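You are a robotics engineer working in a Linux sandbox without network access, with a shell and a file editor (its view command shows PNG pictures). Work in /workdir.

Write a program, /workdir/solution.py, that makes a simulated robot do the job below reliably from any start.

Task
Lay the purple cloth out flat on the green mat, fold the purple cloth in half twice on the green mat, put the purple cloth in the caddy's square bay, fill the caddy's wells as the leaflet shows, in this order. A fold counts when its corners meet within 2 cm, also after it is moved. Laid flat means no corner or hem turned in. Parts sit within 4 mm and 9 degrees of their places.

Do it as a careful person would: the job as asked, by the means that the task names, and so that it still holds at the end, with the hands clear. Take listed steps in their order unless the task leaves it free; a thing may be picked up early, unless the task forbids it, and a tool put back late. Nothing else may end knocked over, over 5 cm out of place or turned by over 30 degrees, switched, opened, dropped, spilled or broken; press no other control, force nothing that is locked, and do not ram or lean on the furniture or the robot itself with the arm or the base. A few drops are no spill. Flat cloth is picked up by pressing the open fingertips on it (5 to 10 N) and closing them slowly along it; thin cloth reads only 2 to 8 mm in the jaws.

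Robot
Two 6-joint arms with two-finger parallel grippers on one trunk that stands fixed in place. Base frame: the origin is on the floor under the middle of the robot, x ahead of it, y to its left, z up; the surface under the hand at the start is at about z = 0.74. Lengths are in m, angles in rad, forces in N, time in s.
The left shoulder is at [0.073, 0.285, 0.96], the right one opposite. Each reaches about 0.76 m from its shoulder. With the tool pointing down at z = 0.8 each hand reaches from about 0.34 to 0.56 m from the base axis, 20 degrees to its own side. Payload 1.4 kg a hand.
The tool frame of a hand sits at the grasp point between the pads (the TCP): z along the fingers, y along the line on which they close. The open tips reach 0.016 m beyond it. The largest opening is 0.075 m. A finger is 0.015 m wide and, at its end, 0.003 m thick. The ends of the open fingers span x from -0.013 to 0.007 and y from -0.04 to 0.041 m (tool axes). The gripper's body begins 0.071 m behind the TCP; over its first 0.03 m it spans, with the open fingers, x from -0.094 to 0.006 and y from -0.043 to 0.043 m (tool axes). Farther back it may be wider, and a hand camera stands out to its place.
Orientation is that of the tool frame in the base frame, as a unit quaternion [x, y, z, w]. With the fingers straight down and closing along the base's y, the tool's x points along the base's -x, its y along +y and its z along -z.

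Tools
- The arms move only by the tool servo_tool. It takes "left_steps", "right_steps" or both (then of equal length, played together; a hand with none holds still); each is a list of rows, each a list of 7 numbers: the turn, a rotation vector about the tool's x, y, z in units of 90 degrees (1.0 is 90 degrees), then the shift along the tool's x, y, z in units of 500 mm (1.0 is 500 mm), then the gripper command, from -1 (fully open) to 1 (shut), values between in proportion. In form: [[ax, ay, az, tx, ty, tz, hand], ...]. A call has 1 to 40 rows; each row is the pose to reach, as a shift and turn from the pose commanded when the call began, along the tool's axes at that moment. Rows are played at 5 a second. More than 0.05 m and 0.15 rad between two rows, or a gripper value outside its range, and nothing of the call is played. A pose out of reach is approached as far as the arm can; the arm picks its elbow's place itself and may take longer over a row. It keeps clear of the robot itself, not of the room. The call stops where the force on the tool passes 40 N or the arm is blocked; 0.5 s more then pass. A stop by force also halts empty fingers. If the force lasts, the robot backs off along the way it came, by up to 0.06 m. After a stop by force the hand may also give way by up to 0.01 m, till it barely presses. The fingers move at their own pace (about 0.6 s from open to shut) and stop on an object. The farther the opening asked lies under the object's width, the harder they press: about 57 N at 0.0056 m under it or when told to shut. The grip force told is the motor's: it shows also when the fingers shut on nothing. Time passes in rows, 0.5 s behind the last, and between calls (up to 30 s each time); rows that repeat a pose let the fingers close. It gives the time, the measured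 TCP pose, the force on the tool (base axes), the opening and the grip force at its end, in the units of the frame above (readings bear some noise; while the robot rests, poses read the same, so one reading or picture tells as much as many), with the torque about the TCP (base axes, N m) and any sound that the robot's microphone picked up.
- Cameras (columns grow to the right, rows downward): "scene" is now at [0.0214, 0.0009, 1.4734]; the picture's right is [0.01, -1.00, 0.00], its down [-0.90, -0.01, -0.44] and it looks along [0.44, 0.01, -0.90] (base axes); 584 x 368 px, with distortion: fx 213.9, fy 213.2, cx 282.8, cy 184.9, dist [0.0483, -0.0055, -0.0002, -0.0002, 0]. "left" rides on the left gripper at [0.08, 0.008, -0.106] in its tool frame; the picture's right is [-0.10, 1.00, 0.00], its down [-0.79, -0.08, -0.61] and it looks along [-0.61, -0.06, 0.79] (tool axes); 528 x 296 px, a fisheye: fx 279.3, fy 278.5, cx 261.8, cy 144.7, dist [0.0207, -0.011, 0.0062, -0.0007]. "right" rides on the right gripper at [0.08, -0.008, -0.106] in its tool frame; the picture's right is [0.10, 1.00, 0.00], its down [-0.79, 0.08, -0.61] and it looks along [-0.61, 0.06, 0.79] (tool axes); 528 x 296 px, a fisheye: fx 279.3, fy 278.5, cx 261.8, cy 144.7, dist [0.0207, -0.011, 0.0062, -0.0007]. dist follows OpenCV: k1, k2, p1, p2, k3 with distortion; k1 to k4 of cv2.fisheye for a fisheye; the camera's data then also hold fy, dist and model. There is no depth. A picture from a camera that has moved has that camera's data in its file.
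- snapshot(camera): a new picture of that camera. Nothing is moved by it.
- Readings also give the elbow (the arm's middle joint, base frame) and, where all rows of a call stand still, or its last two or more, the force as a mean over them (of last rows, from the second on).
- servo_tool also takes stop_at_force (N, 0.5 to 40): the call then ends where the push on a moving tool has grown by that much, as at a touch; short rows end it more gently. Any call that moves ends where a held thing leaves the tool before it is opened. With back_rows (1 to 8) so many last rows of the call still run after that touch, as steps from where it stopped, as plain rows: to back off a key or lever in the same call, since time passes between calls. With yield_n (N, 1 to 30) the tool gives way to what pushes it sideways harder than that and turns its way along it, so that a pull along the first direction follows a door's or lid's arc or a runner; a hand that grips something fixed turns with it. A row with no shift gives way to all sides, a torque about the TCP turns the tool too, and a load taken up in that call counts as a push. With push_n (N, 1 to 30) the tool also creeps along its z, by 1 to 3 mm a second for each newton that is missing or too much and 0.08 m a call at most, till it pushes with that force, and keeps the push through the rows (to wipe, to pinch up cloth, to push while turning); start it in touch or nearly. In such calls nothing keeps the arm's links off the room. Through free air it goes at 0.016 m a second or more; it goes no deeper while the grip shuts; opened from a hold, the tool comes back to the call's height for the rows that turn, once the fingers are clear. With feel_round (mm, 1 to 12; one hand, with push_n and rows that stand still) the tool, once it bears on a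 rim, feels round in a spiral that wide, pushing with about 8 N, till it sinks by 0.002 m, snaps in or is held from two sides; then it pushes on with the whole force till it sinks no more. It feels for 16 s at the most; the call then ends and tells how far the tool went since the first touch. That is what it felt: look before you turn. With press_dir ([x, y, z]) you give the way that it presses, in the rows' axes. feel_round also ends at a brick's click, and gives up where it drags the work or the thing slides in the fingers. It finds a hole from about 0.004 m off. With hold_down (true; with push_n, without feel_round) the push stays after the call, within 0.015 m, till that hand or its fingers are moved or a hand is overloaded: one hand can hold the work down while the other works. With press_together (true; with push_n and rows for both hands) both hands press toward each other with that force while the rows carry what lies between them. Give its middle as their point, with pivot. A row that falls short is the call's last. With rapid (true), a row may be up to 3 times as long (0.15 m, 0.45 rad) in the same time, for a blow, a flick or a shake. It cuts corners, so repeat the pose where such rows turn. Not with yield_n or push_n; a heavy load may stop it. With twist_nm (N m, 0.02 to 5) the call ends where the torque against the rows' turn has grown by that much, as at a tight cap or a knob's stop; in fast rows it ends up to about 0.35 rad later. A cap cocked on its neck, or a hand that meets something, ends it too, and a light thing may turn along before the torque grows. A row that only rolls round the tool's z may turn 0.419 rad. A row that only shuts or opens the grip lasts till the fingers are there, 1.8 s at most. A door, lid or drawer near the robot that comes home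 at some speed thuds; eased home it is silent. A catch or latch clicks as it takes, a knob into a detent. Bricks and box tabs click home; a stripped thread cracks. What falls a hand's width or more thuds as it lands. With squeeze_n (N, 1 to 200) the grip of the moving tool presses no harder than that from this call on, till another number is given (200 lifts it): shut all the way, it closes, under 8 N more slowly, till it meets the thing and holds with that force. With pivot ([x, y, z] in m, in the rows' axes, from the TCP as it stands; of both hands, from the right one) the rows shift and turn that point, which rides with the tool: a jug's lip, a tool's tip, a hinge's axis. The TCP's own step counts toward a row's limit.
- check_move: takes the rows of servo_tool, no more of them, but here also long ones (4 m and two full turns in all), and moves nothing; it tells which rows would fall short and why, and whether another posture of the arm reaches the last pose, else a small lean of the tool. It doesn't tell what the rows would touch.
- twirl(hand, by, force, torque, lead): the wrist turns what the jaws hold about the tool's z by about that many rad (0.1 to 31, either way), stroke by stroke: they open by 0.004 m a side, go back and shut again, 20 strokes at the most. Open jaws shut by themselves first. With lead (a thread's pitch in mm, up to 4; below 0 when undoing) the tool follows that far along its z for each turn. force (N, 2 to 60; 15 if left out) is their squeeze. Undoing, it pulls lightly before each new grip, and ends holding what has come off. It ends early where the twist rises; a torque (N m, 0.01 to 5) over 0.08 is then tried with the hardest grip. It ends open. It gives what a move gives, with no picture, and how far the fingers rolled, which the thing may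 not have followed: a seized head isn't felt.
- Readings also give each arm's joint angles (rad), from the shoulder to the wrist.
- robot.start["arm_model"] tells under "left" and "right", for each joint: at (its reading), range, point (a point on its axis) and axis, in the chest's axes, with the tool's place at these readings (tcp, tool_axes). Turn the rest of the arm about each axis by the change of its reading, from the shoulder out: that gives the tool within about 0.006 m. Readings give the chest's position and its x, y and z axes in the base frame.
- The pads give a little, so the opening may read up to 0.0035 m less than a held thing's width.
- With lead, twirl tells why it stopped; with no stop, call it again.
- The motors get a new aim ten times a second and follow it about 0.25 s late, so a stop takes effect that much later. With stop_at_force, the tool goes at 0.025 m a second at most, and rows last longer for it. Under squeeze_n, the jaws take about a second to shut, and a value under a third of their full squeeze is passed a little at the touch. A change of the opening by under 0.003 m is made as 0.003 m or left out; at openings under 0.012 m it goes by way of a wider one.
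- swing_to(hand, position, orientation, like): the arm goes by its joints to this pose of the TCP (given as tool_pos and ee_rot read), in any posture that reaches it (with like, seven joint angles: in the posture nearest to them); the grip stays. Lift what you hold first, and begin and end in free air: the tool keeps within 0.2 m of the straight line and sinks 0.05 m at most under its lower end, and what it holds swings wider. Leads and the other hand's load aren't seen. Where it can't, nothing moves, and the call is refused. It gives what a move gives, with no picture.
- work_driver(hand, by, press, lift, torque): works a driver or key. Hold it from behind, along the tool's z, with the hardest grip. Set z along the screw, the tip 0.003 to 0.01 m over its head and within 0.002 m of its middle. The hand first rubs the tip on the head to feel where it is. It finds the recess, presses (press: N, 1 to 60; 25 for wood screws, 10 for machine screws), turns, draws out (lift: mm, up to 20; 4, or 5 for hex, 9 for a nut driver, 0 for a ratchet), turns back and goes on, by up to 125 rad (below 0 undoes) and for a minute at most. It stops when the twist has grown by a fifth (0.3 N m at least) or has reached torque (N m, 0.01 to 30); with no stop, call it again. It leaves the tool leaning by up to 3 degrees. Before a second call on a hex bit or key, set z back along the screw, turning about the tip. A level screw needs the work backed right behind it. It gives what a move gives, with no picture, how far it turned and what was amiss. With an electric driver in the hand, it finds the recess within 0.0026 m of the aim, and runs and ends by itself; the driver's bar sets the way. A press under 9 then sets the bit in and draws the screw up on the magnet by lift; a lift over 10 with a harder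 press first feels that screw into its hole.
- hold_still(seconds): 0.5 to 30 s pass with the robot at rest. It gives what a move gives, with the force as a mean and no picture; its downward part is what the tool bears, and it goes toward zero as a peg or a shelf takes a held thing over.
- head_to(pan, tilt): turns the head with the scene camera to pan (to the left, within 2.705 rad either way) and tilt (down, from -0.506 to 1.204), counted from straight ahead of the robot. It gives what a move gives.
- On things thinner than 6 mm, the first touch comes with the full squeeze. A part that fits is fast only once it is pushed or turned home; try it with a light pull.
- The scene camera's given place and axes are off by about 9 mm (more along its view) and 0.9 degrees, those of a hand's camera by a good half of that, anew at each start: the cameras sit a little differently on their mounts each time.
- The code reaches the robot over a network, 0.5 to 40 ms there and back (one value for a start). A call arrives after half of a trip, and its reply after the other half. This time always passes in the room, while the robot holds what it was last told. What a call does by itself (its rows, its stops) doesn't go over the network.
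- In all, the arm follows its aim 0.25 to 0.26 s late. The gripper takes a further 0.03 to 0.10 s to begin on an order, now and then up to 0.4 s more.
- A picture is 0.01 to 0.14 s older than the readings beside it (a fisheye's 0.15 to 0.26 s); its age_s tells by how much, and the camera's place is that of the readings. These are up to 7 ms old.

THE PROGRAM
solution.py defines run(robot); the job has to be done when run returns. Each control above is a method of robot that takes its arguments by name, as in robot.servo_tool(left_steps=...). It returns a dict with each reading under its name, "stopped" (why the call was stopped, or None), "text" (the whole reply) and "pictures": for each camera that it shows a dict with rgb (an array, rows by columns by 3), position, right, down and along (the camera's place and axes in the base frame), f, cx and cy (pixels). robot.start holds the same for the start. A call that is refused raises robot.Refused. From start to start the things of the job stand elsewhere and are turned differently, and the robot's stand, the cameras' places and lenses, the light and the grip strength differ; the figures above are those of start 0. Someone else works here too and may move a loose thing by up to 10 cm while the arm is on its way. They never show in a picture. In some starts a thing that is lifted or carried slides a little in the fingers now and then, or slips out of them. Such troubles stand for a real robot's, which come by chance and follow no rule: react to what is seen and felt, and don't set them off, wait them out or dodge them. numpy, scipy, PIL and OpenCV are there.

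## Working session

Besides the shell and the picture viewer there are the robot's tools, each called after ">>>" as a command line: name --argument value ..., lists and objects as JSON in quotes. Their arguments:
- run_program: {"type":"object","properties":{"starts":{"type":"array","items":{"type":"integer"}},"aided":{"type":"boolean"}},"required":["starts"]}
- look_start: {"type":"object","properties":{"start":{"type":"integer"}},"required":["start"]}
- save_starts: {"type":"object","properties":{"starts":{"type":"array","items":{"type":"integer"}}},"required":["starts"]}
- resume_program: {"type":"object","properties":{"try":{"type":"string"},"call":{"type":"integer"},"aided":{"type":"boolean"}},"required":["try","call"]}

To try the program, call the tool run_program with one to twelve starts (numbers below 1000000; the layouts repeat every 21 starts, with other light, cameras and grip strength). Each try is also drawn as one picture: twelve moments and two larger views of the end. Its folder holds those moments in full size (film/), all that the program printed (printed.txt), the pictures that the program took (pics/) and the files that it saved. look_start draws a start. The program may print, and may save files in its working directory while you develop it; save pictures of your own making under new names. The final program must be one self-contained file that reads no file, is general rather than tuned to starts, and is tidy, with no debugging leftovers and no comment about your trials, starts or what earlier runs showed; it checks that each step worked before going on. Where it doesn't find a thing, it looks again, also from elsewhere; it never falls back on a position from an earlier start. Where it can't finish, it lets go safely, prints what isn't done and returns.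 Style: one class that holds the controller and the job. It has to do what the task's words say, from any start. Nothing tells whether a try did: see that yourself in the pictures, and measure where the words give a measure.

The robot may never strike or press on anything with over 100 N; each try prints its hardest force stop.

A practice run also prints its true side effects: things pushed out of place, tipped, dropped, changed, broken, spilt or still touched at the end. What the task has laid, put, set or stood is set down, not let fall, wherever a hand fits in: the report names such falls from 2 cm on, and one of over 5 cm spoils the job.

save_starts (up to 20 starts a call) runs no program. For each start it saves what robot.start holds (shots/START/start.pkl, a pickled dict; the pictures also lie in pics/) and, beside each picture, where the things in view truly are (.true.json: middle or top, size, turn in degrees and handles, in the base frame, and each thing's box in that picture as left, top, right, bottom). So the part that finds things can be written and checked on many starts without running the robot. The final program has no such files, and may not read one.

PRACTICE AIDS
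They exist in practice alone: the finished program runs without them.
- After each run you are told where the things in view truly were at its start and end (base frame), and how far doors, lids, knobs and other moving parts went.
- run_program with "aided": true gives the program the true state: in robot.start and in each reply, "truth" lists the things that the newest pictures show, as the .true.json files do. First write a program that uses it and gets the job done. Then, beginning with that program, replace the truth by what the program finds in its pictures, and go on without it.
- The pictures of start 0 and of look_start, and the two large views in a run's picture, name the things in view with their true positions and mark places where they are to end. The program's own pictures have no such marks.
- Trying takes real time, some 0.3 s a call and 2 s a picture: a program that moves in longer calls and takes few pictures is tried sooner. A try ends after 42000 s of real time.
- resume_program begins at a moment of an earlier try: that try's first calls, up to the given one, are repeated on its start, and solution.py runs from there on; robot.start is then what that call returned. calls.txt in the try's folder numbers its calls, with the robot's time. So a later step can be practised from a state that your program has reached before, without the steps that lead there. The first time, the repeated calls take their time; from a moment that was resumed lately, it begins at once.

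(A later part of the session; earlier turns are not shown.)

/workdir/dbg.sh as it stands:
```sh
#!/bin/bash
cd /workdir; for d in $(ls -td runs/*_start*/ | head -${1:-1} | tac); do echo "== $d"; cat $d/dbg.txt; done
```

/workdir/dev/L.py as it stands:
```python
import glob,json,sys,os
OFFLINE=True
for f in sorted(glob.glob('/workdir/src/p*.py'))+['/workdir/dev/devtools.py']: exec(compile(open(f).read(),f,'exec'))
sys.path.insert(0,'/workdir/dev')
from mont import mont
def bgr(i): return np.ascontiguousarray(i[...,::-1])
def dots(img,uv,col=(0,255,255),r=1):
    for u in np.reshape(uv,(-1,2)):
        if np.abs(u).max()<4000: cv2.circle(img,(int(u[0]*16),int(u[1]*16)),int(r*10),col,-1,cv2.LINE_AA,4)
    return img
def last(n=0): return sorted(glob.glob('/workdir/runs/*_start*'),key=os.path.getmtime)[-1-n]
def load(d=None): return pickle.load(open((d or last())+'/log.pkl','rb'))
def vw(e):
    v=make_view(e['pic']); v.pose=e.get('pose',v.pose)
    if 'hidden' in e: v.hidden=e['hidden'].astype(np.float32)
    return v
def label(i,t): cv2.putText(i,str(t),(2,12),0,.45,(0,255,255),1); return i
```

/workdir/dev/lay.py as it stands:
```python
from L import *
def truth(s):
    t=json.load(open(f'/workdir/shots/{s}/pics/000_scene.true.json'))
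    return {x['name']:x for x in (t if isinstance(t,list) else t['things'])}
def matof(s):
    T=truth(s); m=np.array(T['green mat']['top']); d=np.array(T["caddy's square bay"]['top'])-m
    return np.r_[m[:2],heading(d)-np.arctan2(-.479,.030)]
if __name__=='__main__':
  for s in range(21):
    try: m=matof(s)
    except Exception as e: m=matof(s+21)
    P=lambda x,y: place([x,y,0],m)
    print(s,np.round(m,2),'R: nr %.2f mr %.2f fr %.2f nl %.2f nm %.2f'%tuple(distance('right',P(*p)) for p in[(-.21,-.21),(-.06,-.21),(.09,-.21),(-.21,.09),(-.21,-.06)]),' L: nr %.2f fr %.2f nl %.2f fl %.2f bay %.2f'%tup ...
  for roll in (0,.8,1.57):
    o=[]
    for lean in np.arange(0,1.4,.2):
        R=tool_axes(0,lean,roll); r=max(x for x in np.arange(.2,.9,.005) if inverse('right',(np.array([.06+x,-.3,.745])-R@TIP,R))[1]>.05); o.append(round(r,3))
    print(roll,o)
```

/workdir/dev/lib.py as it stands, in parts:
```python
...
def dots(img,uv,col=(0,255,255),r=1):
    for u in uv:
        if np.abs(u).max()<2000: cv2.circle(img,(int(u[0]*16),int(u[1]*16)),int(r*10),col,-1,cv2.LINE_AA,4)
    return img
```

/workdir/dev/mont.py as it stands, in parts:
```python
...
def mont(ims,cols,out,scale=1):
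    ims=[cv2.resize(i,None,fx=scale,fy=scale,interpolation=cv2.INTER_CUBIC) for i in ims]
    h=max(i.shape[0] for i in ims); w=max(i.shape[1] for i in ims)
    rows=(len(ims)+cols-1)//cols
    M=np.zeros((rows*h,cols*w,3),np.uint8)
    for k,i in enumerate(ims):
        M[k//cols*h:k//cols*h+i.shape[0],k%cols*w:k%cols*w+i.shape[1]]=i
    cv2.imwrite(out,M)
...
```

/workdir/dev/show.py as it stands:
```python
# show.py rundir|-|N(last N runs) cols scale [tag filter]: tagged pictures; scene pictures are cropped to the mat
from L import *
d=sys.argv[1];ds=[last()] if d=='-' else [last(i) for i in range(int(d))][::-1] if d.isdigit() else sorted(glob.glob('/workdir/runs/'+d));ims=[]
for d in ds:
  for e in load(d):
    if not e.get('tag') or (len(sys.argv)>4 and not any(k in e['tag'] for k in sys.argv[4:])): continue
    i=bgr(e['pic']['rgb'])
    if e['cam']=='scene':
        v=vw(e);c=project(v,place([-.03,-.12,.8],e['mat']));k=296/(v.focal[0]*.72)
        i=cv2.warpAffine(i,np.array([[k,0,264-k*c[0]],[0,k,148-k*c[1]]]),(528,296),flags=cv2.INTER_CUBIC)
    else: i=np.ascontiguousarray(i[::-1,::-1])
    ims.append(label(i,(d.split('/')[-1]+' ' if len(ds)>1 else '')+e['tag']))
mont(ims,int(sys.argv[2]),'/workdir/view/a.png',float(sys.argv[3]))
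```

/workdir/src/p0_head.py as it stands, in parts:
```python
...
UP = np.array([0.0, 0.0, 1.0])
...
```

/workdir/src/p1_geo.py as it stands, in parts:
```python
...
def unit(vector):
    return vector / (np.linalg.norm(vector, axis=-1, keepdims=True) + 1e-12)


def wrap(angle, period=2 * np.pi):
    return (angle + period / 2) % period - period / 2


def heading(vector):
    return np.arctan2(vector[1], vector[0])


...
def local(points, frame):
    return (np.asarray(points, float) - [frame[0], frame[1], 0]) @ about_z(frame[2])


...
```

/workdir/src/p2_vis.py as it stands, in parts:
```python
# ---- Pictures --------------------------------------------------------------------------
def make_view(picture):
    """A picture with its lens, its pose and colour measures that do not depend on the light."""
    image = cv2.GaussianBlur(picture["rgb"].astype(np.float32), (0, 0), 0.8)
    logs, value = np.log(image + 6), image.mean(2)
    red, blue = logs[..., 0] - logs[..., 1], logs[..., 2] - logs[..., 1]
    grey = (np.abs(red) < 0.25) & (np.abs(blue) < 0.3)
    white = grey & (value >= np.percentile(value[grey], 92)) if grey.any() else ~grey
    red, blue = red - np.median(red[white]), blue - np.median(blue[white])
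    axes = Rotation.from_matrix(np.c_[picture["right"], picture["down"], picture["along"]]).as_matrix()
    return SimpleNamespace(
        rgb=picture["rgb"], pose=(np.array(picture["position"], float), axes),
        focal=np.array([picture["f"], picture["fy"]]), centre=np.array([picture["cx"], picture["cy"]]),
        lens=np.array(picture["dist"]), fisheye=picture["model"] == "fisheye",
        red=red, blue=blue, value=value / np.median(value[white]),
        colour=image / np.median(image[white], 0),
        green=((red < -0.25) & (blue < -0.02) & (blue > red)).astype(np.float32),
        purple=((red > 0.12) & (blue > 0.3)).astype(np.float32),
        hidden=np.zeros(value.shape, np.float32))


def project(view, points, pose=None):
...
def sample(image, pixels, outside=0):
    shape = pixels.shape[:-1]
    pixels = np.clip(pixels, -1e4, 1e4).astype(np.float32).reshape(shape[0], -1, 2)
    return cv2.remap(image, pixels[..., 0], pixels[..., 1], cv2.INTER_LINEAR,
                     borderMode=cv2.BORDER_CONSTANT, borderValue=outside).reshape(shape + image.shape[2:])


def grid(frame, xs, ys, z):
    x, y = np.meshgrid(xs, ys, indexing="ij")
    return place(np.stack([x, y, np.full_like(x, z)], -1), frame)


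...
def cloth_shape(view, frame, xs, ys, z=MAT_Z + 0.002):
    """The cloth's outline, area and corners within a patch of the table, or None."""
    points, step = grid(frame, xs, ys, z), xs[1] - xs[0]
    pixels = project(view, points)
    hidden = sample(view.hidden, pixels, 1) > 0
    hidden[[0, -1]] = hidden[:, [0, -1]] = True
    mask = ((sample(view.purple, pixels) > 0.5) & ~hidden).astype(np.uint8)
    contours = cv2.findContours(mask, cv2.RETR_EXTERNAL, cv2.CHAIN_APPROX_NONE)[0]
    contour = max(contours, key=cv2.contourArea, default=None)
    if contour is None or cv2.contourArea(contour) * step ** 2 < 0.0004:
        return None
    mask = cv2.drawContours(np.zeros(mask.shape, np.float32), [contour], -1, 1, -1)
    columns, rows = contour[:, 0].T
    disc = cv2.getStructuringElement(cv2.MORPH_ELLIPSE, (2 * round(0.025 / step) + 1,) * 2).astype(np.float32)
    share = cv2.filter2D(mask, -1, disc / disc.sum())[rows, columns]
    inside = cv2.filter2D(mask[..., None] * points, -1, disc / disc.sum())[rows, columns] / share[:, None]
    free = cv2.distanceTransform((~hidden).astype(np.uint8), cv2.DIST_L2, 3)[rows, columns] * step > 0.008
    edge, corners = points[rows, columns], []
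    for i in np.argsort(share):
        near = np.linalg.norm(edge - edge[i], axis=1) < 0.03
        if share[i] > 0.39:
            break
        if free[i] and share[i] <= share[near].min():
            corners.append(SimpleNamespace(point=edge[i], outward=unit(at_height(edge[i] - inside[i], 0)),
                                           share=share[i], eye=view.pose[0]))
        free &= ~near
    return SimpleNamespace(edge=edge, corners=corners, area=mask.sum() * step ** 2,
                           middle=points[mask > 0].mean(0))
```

```bash
cd /workdir; ./dbg.sh 6
```

```text
== runs/023_start17/
mat [ 0.571   0.3775 -0.1139] [ 0.574   0.376  -0.1189] 8.2
left [67, 86, 64, 45, 49, 45] 26.6
right [93, 82, 83, 72, 71, 98] 49.9
0 30 [-0.109  -0.6137  1.0268]
1 10 [-0.0117 -0.6551  1.0214]
2 39 [-0.2224 -0.5849  1.0583]
3 32 [-0.0942 -0.6131  1.0471]
4 26 [-0.2362 -0.444   1.0498]
MARK cal call 51 t 72.9
MARK end call 51 t 72.9
== runs/023_start3/
mat [ 0.63    0.3063 -0.1134] [ 0.633   0.309  -0.1209] 8.7
left [71, 88, 58, 50, 60, 57] 27.6
right [108, 93, 81, 70, 72, 107] 50.8
0 50 [-0.1416 -0.5919  1.0109]
1 40 [-0.0673 -0.6538  1.0052]
2 66 [-0.2592 -0.5736  1.0488]
3 36 [-0.1219 -0.625   1.0493]
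4 8 [-0.2253 -0.4329  1.0503]
MARK cal call 51 t 73.5
MARK end call 51 t 73.5
== runs/023_start6/
mat [ 0.4585  0.0836 -0.0434] [ 0.465   0.076  -0.0417] 9.9
left [76, 82, 58, 40, 45, 40] 30.4
right [97, 90, 75, 58, 49, 72] 53.7
0 17 [-0.0839 -0.5152  1.0458]
1 21 [-0.0712 -0.6072  1.0411]
2 18 [-0.2193 -0.504   1.0639]
3 0 [-0.2185 -0.6167  1.0459]
4 0 [-0.1094 -0.4261  1.0488]
MARK cal call 51 t 75.7
MARK end call 51 t 75.7
== runs/023_start0/
mat [0.3853 0.1911 0.2201] [0.376  0.191  0.2355] 9.5
left [62, 72, 57, 31, 40, 37] 30.7
right [83, 90, 68, 59, 44, 55] 53.7
0 20 [-0.1079 -0.512   1.0341]
1 21 [-0.0787 -0.6077  1.0384]
2 25 [-0.2329 -0.505   1.0619]
3 0 [-0.2072 -0.6227  1.0488]
4 0 [-0.1206 -0.4238  1.0489]
MARK cal call 51 t 76.2
MARK end call 51 t 76.2
== runs/023_start19/
mat [0.354  0.3239 0.622 ] [0.352  0.326  0.6106] 8.4
left [60, 67, 54, 29, 41, 31] 29.3
right [81, 75, 64, 55, 53, 69] 52.9
0 19 [-0.201  -0.4809  0.9825]
1 14 [-0.1917 -0.5744  0.9959]
2 38 [-0.2943 -0.4749  1.0323]
3 0 [-0.248  -0.6039  1.0422]
4 0 [-0.1827 -0.3961  1.0396]
MARK cal call 51 t 76.9
MARK end call 51 t 76.9
== runs/023_start11/
mat [0.5417 0.0881 0.1254] [0.549  0.085  0.1136] 9.5
left [73, 77, 55, 53, 51, 44] 30.1
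right [97, 93, 73, 59, 52, 74] 53.4
0 12 [-0.1583 -0.4808  0.9908]
1 19 [-0.1455 -0.5701  1.0115]
2 31 [-0.2766 -0.4707  1.0419]
3 23 [-0.2271 -0.6066  1.0474]
4 0 [-0.1476 -0.4101  1.0468]
MARK cal call 51 t 76.4
MARK end call 51 t 76.4
```

```bash
cd /workdir/dev; cat > t2.py <<'E'
from lay import *
ims=[]
for d in sorted(glob.glob('/workdir/runs/023_*')):
    s=int(d.split('start')[1]); tm=matof(s); L=load(d); e=[e for e in L if e.get('tag')=='scene'][0]; v=vw(e)
    t=time.time(); sh=cloth_shape(v,e['mat'],np.arange(-.34,.34,.002),np.arange(-.62,.34,.002),.763); t=time.time()-t
    T=local(truth(s)['purple cloth']['own_corners'],tm)
    print(s,'%.2fs'%t,round(sh.area,4),[(np.round(local(c.point,e['mat'])[:2]*1e3).astype(int).tolist(),round(float(c.share),2),round(wrap(heading(-c.outward)-e['mat'][2]),2)) for c in sh.corners],np.round(T[:2,:2]*1e3).tolist())
E
python3 t2.py; python3 show.py '023_start[36]' 3 .8 v0 v2 v3
```

```text
0 0.05s 0.0323 [([-224, -240], 0.27, np.float64(-0.5)), ([108, -310], 0.32, np.float64(2.45)), ([38, -340], 0.34, np.float64(1.87)), ([-176, -366], 0.34, np.float64(1.15)), ([100, -258], 0.35, np.float64(-2.35))] [[41.0, -347.0], [-229.0, -247.0]]
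11 0.04s 0.0322 [([-226, -238], 0.25, np.float64(-0.59)), ([108, -310], 0.29, np.float64(2.44)), ([40, -340], 0.33, np.float64(1.99)), ([-176, -366], 0.35, np.float64(1.27)), ([96, -258], 0.36, np.float64(-2.37))] [[40.0, -347.0], [-230.0, -248.0]]
17 0.04s 0.0314 [([104, -314], 0.3, np.float64(2.53)), ([-222, -248], 0.3, np.float64(-0.59)), ([-180, -372], 0.32, np.float64(1.11)), ([32, -342], 0.36, np.float64(1.76)), ([90, -262], 0.38, np.float64(-2.27))] [[40.0, -347.0], [-229.0, -248.0]]
19 0.04s 0.0324 [([-226, -242], 0.27, np.float64(-0.37)), ([110, -308], 0.3, np.float64(2.53)), ([40, -342], 0.31, np.float64(1.92)), ([-172, -368], 0.34, np.float64(1.33)), ([70, -238], 0.37, np.float64(-1.89)), ([100, -260], 0.38, np.float64(-2.51))] [[40.0, -347.0], [-230.0, -248.0]]
3 0.04s 0.0315 [([-224, -244], 0.27, np.float64(-0.61)), ([106, -310], 0.3, np.float64(2.66)), ([-176, -372], 0.34, np.float64(1.35)), ([66, -244], 0.35, np.float64(-2.03)), ([94, -266], 0.37, np.float64(-2.32)), ([36, -340], 0.39, np.float64(1.85))] [[40.0, -348.0], [-230.0, -248.0]]
6 0.04s 0.0324 [([-226, -240], 0.25, np.float64(-0.47)), ([110, -308], 0.3, np.float64(2.59)), ([-176, -368], 0.32, np.float64(1.21)), ([34, -342], 0.34, np.float64(1.83)), ([98, -260], 0.38, np.float64(-2.32)), ([70, -240], 0.38, np.float64(-2.05))] [[40.0, -347.0], [-230.0, -247.0]]
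```

View /workdir/view/a.png

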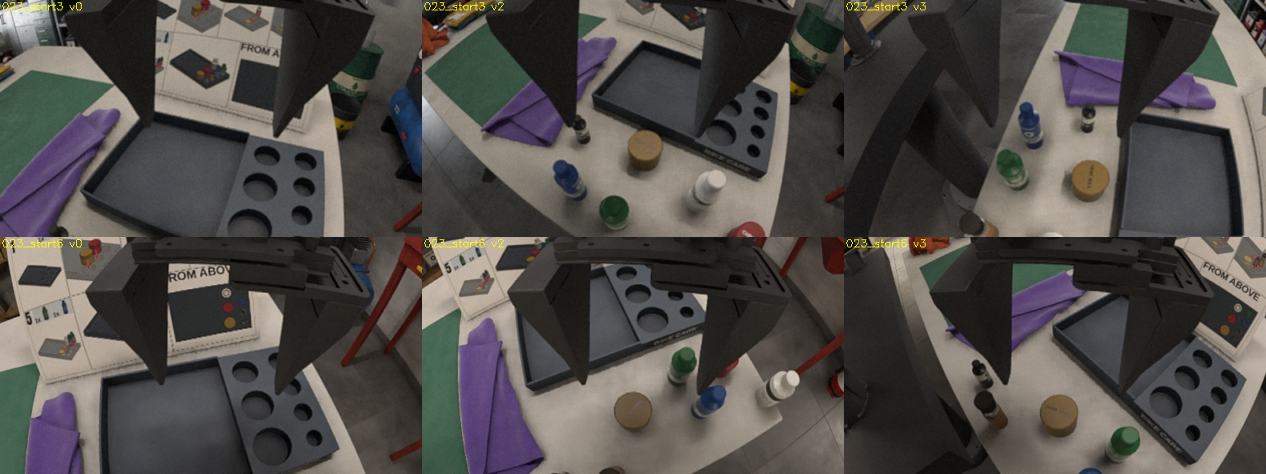

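```bash
cd /workdir; cat >> src/p2_vis.py <<'E'


def hem_shadow(view, a, b):
    """How clearly a shadow line, as under a hem that lies on top, runs over the cloth from a to b."""
    share, across = np.linspace(0.1, 0.9, 30)[:, None], unit(np.cross(UP, b - a))
    lines = np.array([a + share * (b - a) + (first + share * (last - first) + 4 * bow * share * (1 - share)) * across
                      for first in np.arange(-0.012, 0.013, 0.004) for last in np.arange(-0.012, 0.013, 0.004)
                      for bow in np.arange(-0.018, 0.019, 0.003)])
    pixels = [project(view, lines + offset * across) for offset in (-0.008, 0.0, 0.008)]
    before, on, after = (sample(view.value, spot) for spot in pixels)
    depth = np.clip(1 - on / np.maximum(np.minimum(before, after), 0.01), -0.15, 0.15) / 0.15
    return (depth * sample(view.purple, pixels[0]) * sample(view.purple, pixels[2])).mean(1).max()
E
cd dev; cat > t2.py <<'E'
from lay import *
from itertools import combinations
ims=[]
for d in sorted(glob.glob('/workdir/runs/023_*')):
    s=int(d.split('start')[1]); tm=matof(s); L=load(d); e=[e for e in L if e.get('tag')=='scene'][0]; v=vw(e)
    sh=cloth_shape(v,e['mat'],np.arange(-.34,.34,.002),np.arange(-.62,.34,.002),.755)
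    f=lambda c:np.round(local(c.point,e['mat'])[:2]*1e2).astype(int).tolist()
    print(s,[(f(a),f(b),round(float(hem_shadow(v,a.point,b.point)),2)) for a,b in combinations(sh.corners,2) if .255<np.linalg.norm(a.point-b.point)<.32])
    G=grid(e['mat'],np.arange(.14,-.27,-.001),np.arange(-.2,-.4,-.001),.755); im=bgr(sample(v.rgb,project(v,G)))
    im=np.clip(im*1.6,0,255).astype(np.uint8)
    P=local(sh.edge,e['mat']); dots(im,np.c_[(-.2-P[:,1])*1e3,(.14-P[:,0])*1e3][::3],r=.5); ims.append(im)
mont(ims,6,'/workdir/view/a.png',1)
E
python3 t2.py
```

```text
0 [([-22, -24], [4, -34], 0.16), ([11, -31], [-18, -37], 0.01), ([-18, -37], [10, -26], -0.01)]
11 [([-22, -24], [4, -34], 0.14), ([12, -31], [-17, -37], 0.02), ([-17, -37], [10, -26], -0.01)]
17 [([11, -31], [-18, -37], 0.0), ([-22, -24], [4, -34], 0.34), ([-22, -24], [10, -26], 0.03), ([-18, -37], [10, -26], -0.03)]
19 [([-22, -24], [5, -35], 0.26), ([12, -31], [-17, -37], 0.04), ([-17, -37], [10, -26], -0.02)]
3 [([-22, -24], [7, -24], 0.04), ([-22, -24], [4, -34], 0.48), ([11, -31], [-17, -37], 0.01), ([7, -24], [-17, -37], -0.05), ([10, -26], [-17, -37], -0.04)]
6 [([-22, -24], [4, -34], 0.27), ([12, -31], [-18, -37], 0.02), ([-18, -37], [10, -26], -0.01)]
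```

View /workdir/view/a.png

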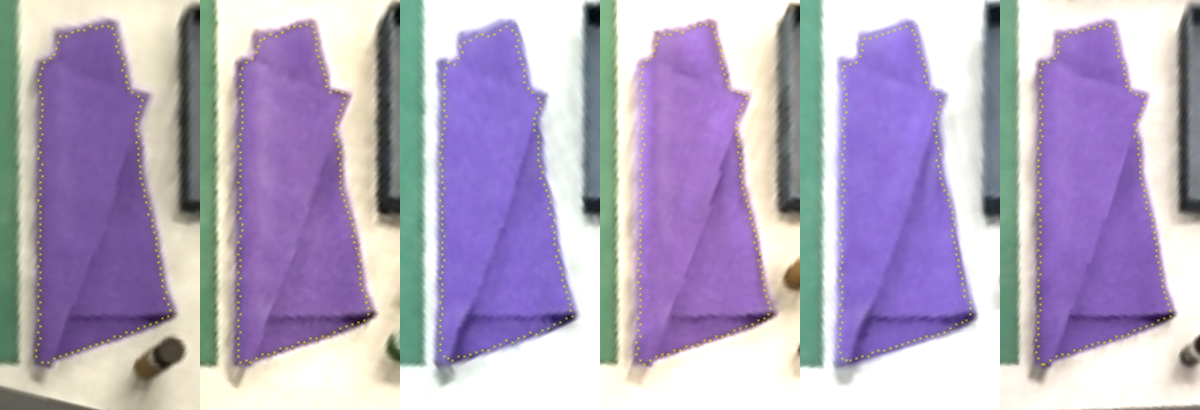

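```bash
cd /workdir; python3 - <<'E'
s=open('/workdir/src/p2_vis.py').read()
s=s.replace('''def make_view(picture):''','''def half_level(core, strength):
    """Grows the sure part of a coloured patch out to where the colour has fallen by half."""
    core = cv2.morphologyEx(core.astype(np.float32), cv2.MORPH_OPEN, np.ones((3, 3), np.uint8))
    weight = cv2.GaussianBlur(core, (0, 0), 2.5)
    level = cv2.GaussianBlur(core * strength, (0, 0), 2.5) / (weight + 1e-6)
    return ((weight > 0.03) & (strength > 0.55 * level) | (weight > 0.8)).astype(np.float32)


def make_view(picture):''')
s=s.replace('''    axes = Rotation.from_matrix(np.c_[picture["right"]''','''    colour = image / np.median(image[white], 0)
    axes = Rotation.from_matrix(np.c_[picture["right"]''')
s=s.replace('''value=value / np.median(value[white]),
        colour=image / np.median(image[white], 0),''','''value=value / np.median(value[white]), colour=colour,''')
s=s.replace('''purple=((red > 0.12) & (blue > 0.3)).astype(np.float32),''','''purple=half_level((red > 0.1) & (blue > 0.28) & (blue > red), colour @ np.float32([-0.5, -0.5, 1])),''')
i=s.index('def hem_shadow')
s=s[:i]+'''def hem_shadow(view, a, b):
    """How clearly a step in brightness, as at a hem that lies on top, runs over the cloth from a to b."""
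    share, across = np.linspace(0.1, 0.9, 30)[:, None], unit(np.cross(UP, b - a))
    offsets = np.arange(-0.012, 0.013, 0.004)
    lines = np.array([a + share * (b - a) + (first + share * (last - first) + 4 * bow * share * (1 - share)) * across
                      for first in offsets for last in offsets for bow in offsets])
    pixels = [project(view, lines + offset * across) for offset in (-0.009, -0.003, 0.003, 0.009)]
    steps = np.diff([np.log(sample(view.value, spot) + 0.02) for spot in pixels], axis=0)
    step = np.clip((steps[1] - (steps[0] + steps[2]) / 2) / 0.12, -1, 1)
    return np.abs((step * sample(view.purple, pixels[0]) * sample(view.purple, pixels[3])).mean(1)).max()
'''
open('/workdir/src/p2_vis.py','w').write(s)
E
cd dev; sed -i 's/^    G=grid/    print("   ",[(f(c),round(float(c.share),2)) for c in sh.corners])\n    G=grid/' t2.py; python3 t2.py
```

```text
0 [([-22, -24], [4, -35], 0.5), ([-22, -24], [7, -24], 0.42), ([12, -31], [-17, -37], 0.55), ([-17, -37], [11, -26], 0.3), ([-17, -37], [7, -24], 0.12)]
    [([-22, -24], 0.26), ([12, -31], 0.31), ([-17, -37], 0.33), ([11, -26], 0.35), ([4, -35], 0.37), ([7, -24], 0.38)]
11 [([-22, -24], [4, -35], 0.53), ([12, -31], [-16, -37], 0.44)]
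    [([-22, -24], 0.3), ([12, -31], 0.3), ([-16, -37], 0.34), ([4, -35], 0.36)]
17 [([-22, -24], [7, -24], 0.46), ([-17, -37], [12, -31], 0.48), ([-17, -37], [7, -24], 0.11)]
    [([-22, -24], 0.3), ([-17, -37], 0.35), ([12, -31], 0.36), ([7, -24], 0.36)]
19 [([-22, -24], [4, -35], 0.63), ([-22, -24], [8, -24], 0.18), ([12, -31], [-17, -37], 0.43), ([-17, -37], [8, -24], 0.12), ([-17, -37], [10, -25], 0.18)]
    [([-22, -24], 0.3), ([12, -31], 0.35), ([-17, -37], 0.35), ([4, -35], 0.36), ([8, -24], 0.36), ([10, -25], 0.36)]
3 [([-23, -24], [8, -24], 0.46), ([-23, -24], [4, -34], 0.76), ([12, -31], [-17, -37], 0.41), ([8, -24], [-17, -37], 0.09), ([11, -26], [-17, -37], 0.24)]
    [([-23, -24], 0.29), ([12, -31], 0.3), ([8, -24], 0.35), ([11, -26], 0.37), ([4, -34], 0.37), ([-17, -37], 0.38)]
6 [([-22, -24], [4, -35], 0.76), ([-22, -24], [7, -24], 0.33), ([12, -32], [-17, -37], 0.58), ([-17, -37], [11, -26], 0.21), ([-17, -37], [7, -24], 0.11)]
    [([-22, -24], 0.27), ([12, -32], 0.31), ([-17, -37], 0.32), ([4, -35], 0.34), ([11, -26], 0.35), ([7, -24], 0.39)]
```

```bash
cd /workdir; python3 - <<'E'
s=open('/workdir/src/p2_vis.py').read()
s=s.replace('''    return np.abs((step * sample(view.purple, pixels[0]) * sample(view.purple, pixels[3])).mean(1)).max()
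''','''    inside = cv2.erode(view.purple, np.ones((3, 3), np.uint8))
    return np.abs((step * sample(inside, pixels[0]) * sample(inside, pixels[3])).mean(1)).max()
''')
s=s.replace("round(0.025 / step)","round(0.016 / step)").replace("share[i] > 0.39","share[i] > 0.41").replace("axis=1) < 0.03\n        if share","axis=1) < 0.022\n        if share")
open('/workdir/src/p2_vis.py','w').write(s)
E
cd dev; python3 t2.py | sed 's/[][]//g'
```

```text
0 (-22, -24, 5, -34, 0.46), (-22, -24, 7, -24, 0.05), (12, -31, -17, -37, 0.1), (-17, -37, 11, -26, 0.06), (-17, -37, 7, -24, 0.05)
    (-22, -24, 0.3), (12, -31, 0.33), (-17, -37, 0.36), (11, -26, 0.37), (5, -34, 0.38), (7, -24, 0.39)
11 (12, -31, -16, -37, 0.06), (12, -31, -19, -35, 0.07), (-22, -24, 5, -35, 0.51), (-16, -37, 10, -26, 0.06), (-19, -35, 10, -26, 0.06)
    (12, -31, 0.32), (-22, -24, 0.35), (-16, -37, 0.35), (5, -35, 0.38), (-19, -35, 0.4), (10, -26, 0.41)
17 (-22, -24, 8, -24, 0.06), (-22, -24, 5, -34, 0.62), (-17, -37, 8, -24, 0.06), (-17, -37, 12, -31, 0.07)
    (-22, -24, 0.33), (-17, -37, 0.37), (8, -24, 0.37), (12, -31, 0.38), (5, -34, 0.4)
19 (-22, -24, 5, -35, 0.59), (-22, -24, 8, -24, 0.18), (10, -25, -17, -37, 0.06), (8, -24, -17, -37, 0.05), (-17, -37, 12, -31, 0.08)
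    (-22, -24, 0.35), (10, -25, 0.36), (5, -35, 0.37), (8, -24, 0.37), (-17, -37, 0.38), (12, -31, 0.39)
3 (-23, -24, 8, -24, 0.19), (-23, -24, 4, -34, 0.73)
    (12, -31, 0.32), (-23, -24, 0.33), (8, -24, 0.34), (11, -26, 0.37), (4, -34, 0.38)
6 (-22, -24, 4, -35, 0.73), (-22, -24, 7, -24, 0.11), (12, -32, -17, -37, 0.11), (-17, -37, 11, -26, 0.06), (-17, -37, 7, -24, 0.03)
    (-22, -24, 0.31), (12, -32, 0.33), (-17, -37, 0.33), (11, -26, 0.37), (4, -35, 0.37), (7, -24, 0.4)
```

```bash
cd /workdir; sed -i 's/share\[i\] > 0.41/share[i] > 0.44/' src/p2_vis.py; cat dev/e10.py; cat runs/016_start10/dbg.txt | cut -c1-200; grep -h "corners" runs/017_start10/dbg.txt | head -4
```

```text
def experiment(j):
    back(j,'013_start10','laid'); y=j.mat[2]
    A,B,C,Dd=cloth(j,'')
    ex,ey=about_z(y).T[:2]
    a=at_height(A+.013*ex+.013*ey,.742); b=at_height(B+.013*ex-.013*ey,.742)
    Ra,Rb=jaw_axes(y+.5),jaw_axes(y-.3,0,0,1)
    pinch2(j,{'right':j.reach('right',a,Ra),'left':j.reach('left',b,Rb)},w=.04,look=False)
    def both(x,z,t=.3,y0=-.05):
        G={'right':M(j,x,y0-.137,z),'left':M(j,x,y0+.137,z)}
        assert j.follow({'right':[(G['right'],jaw_axes(y+.5,t))],'left':[(G['left'],jaw_axes(y-.3,t,0,1))]},.02,adapt=True)
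        for h in G: D('miss',h,(j.pose(h)[0]-G[h])*1e3)
    both(-.19,.8); keep(j,j.look('left'),'L'); keep(j,j.look('right'),'R')
    both(-.15,1.06); both(-.21,1.06); cloth(j,'hang'); mark(j,'hang')
    both(-.05,.90); A,B,C,Dd=cloth(j,'half'); mark(j,'half')
    G={'right':at_height(Dd+.015*ex+.012*ey,.755),'left':at_height(C+.015*ex-.012*ey,.755)}
    RR={'right':jaw_axes(y+.5,.4),'left':jaw_axes(y-.3,.4,0,1)}
    j.follow({h:[(G[h]+.06*ex+.07*UP,RR[h]),(G[h]+.02*UP,RR[h]),(G[h],RR[h])] for h in G},.02,adapt=True); j.settle(G,.003,2)
    cloth(j,''); keep(j,j.look('left'),'L'); keep(j,j.look('right'),'R'); rep(j,'left'); rep(j,'right')
    j.grip({'left':.025,'right':.025},2)
    j.park(); A,B,C,Dd=cloth(j,'fold1'); mark(j,'fold1')
    h='left'; s=(B+C)/2; t=(A+Dd)/2; d=unit(at_height(t-s,0)); c=heading(d); o=.055*np.cross(UP,d)
    pinch2(j,{h:j.reach(h,at_height(s+o+.012*d,.742),jaw_axes(c+np.pi))},w=.045,look=False)
    R=j.pose(h)[1]; P=arc(at_height(s+o+.012*d,.745),at_height(t+o-.012*d,.765),.11)
    for i in range(4):
        j.follow({h:[(p,R) for p in P[3*i:3*i+3]]},.02,adapt=True); cloth(j,''); keep(j,j.look(h),'h%d'%i if i in (1,3) else '')
    j.grip({h:.03},3); j.park(h); cloth(j,'fold2')
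 corners [[-207, -203, 748], [-218, 88, 746], [83, 107, 744], [91, -194, 744]] open 1.0 top 0.751
miss right [-1.1946 -0.2295 11.2617]
miss left [-2.2064 -1.2903 12.3378]
miss right [ 0.7942  0.3572 15.302 ]
miss left [ 0.6754  0.7002 14.8083]
down right tip [-195.6 -188.9  741. ] w 0.0396 F [1.8, 1.8, 7.3] ff 0.1 lag [ -2   0  69 -86   3  -1] t 143.3
down left tip [-205.    74.8  743.4] w 0.0396 F [0.0, 1.2, 7.9] ff 0.1 lag [  2  28  14 -22   3   0] t 143.3
pinched right tip [-188.2 -177.7  741.5] w 0.0031 F [-4.1, -6.0, 2.2] ff 53.9 lag [ -2  12  41 -11   0  -4] t 145.4
pinched left tip [-194.6   72.9  743.3] w 0.0040 F [1.2, -0.6, 5.8] ff 36.5 lag [-1 27 13  9 37 -6] t 145.4
miss right [-0.374   8.6554  5.3915]
miss left [-3.5428 -5.7269 -0.2764]
miss right [-4.5392  4.3491  0.6962]
miss left [-2.4552 -6.6792 -0.0203]
miss right [-0.8715  5.9844  0.8446]
miss left [-3.2855 -5.9762 -0.7511]
hang corners [[-207, -184, 1061], [-213, 90, 1063], [-219, 107, 790], [-205, -192, 786]] open 0.1 top 1.074
MARK hang call 25 t 153.5
miss right [-3.7415  6.4704  1.0183]
miss left [-3.0619 -5.9022 -1.8352]
half corners [[-59, -184, 904], [-53, 90, 901], [-180, 100, 745], [-157, -198, 746]] open 0.48 top 0.913
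MARK half call 27 t 156.6
 corners [[-143, -183, 761], [-169, 92, 756], [-180, 100, 745], [-157, -198, 746]] open 0.51 top 0.769
 left tip [-169.3   82.1  754.1] w 0.0037 F [-1.0, -3.3, 0.5] ff 35.7 lag [-12  11 -18 -18   6  -3] t 163.1
 right tip [-143.6 -179.5  759.4] w 0.0029 F [1.1, 4.1, -1.4] ff 53.6 lag [-13 -13  14  13   8 -16] t 163.1
fold1 corners [[-165, -200, 748], [-193, 96, 747], [-180, 100, 745], [-157, -198, 745]] open 0.52 top 0.765
MARK fold1 call 39 t 172.5
miss left [-1.4521 -1.7692 12.35  ]
miss left [ 0.1604 -0.8846 13.9833]
down left tip [-130.5   92.5  745.8] w 0.0449 F [-0.1, -0.1, 8.0] ff 0.1 lag [ -2  38  30 -51   6   4] t 182.6
pinched left tip [-129.7   78.1  745.1] w 0.0090 F [-0.1, -2.8, 10.8] ff 53.5 lag [-11  39  25 -63  58 -11] t 189.6
 corners [[-167, -191, 748], [-182, 73, 834], [-169, 73, 824], [-158, -189, 745]] open 0.44 top 0.84
 corners [[-167, -191, 748], [-176, -23, 877], [-162, -24, 865], [-158, -189, 745]] open 0.3 top 0.882
 corners [[-167, -191, 748], [-169, -121, 850], [-156, -121, 837], [-158, -189, 745]] open 0.22 top 0.854
 corners [[-168, -190, 748], [-166, -177, 793], [-156, -165, 768], [-158, -189, 744]] open 0.24 top 0.793
fold2 corners [[-168, -190, 747], [-168, -246, 747], [-156, -232, 750], [-158, -189, 744]] open 0.32 top 0.772
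MARK end call 71 t 207.6
 corners [[-59, -184, 904], [-53, 90, 901], [-180, 100, 745], [-157, -198, 746]] open 0.46 top 0.913
fold1 corners [[-160, -201, 750], [-185, 91, 750], [-180, 100, 745], [-157, -198, 745]] open 0.53 top 0.762
 corners [[-170, -183, 747], [-150, -133, 786], [-220, -13, 744], [-157, -198, 746]] open 0.35 top 0.786
fold2 corners [[-170, -183, 747], [-154, -199, 763], [-220, -13, 744], [-157, -198, 746]] open 0.35 top 0.779
```

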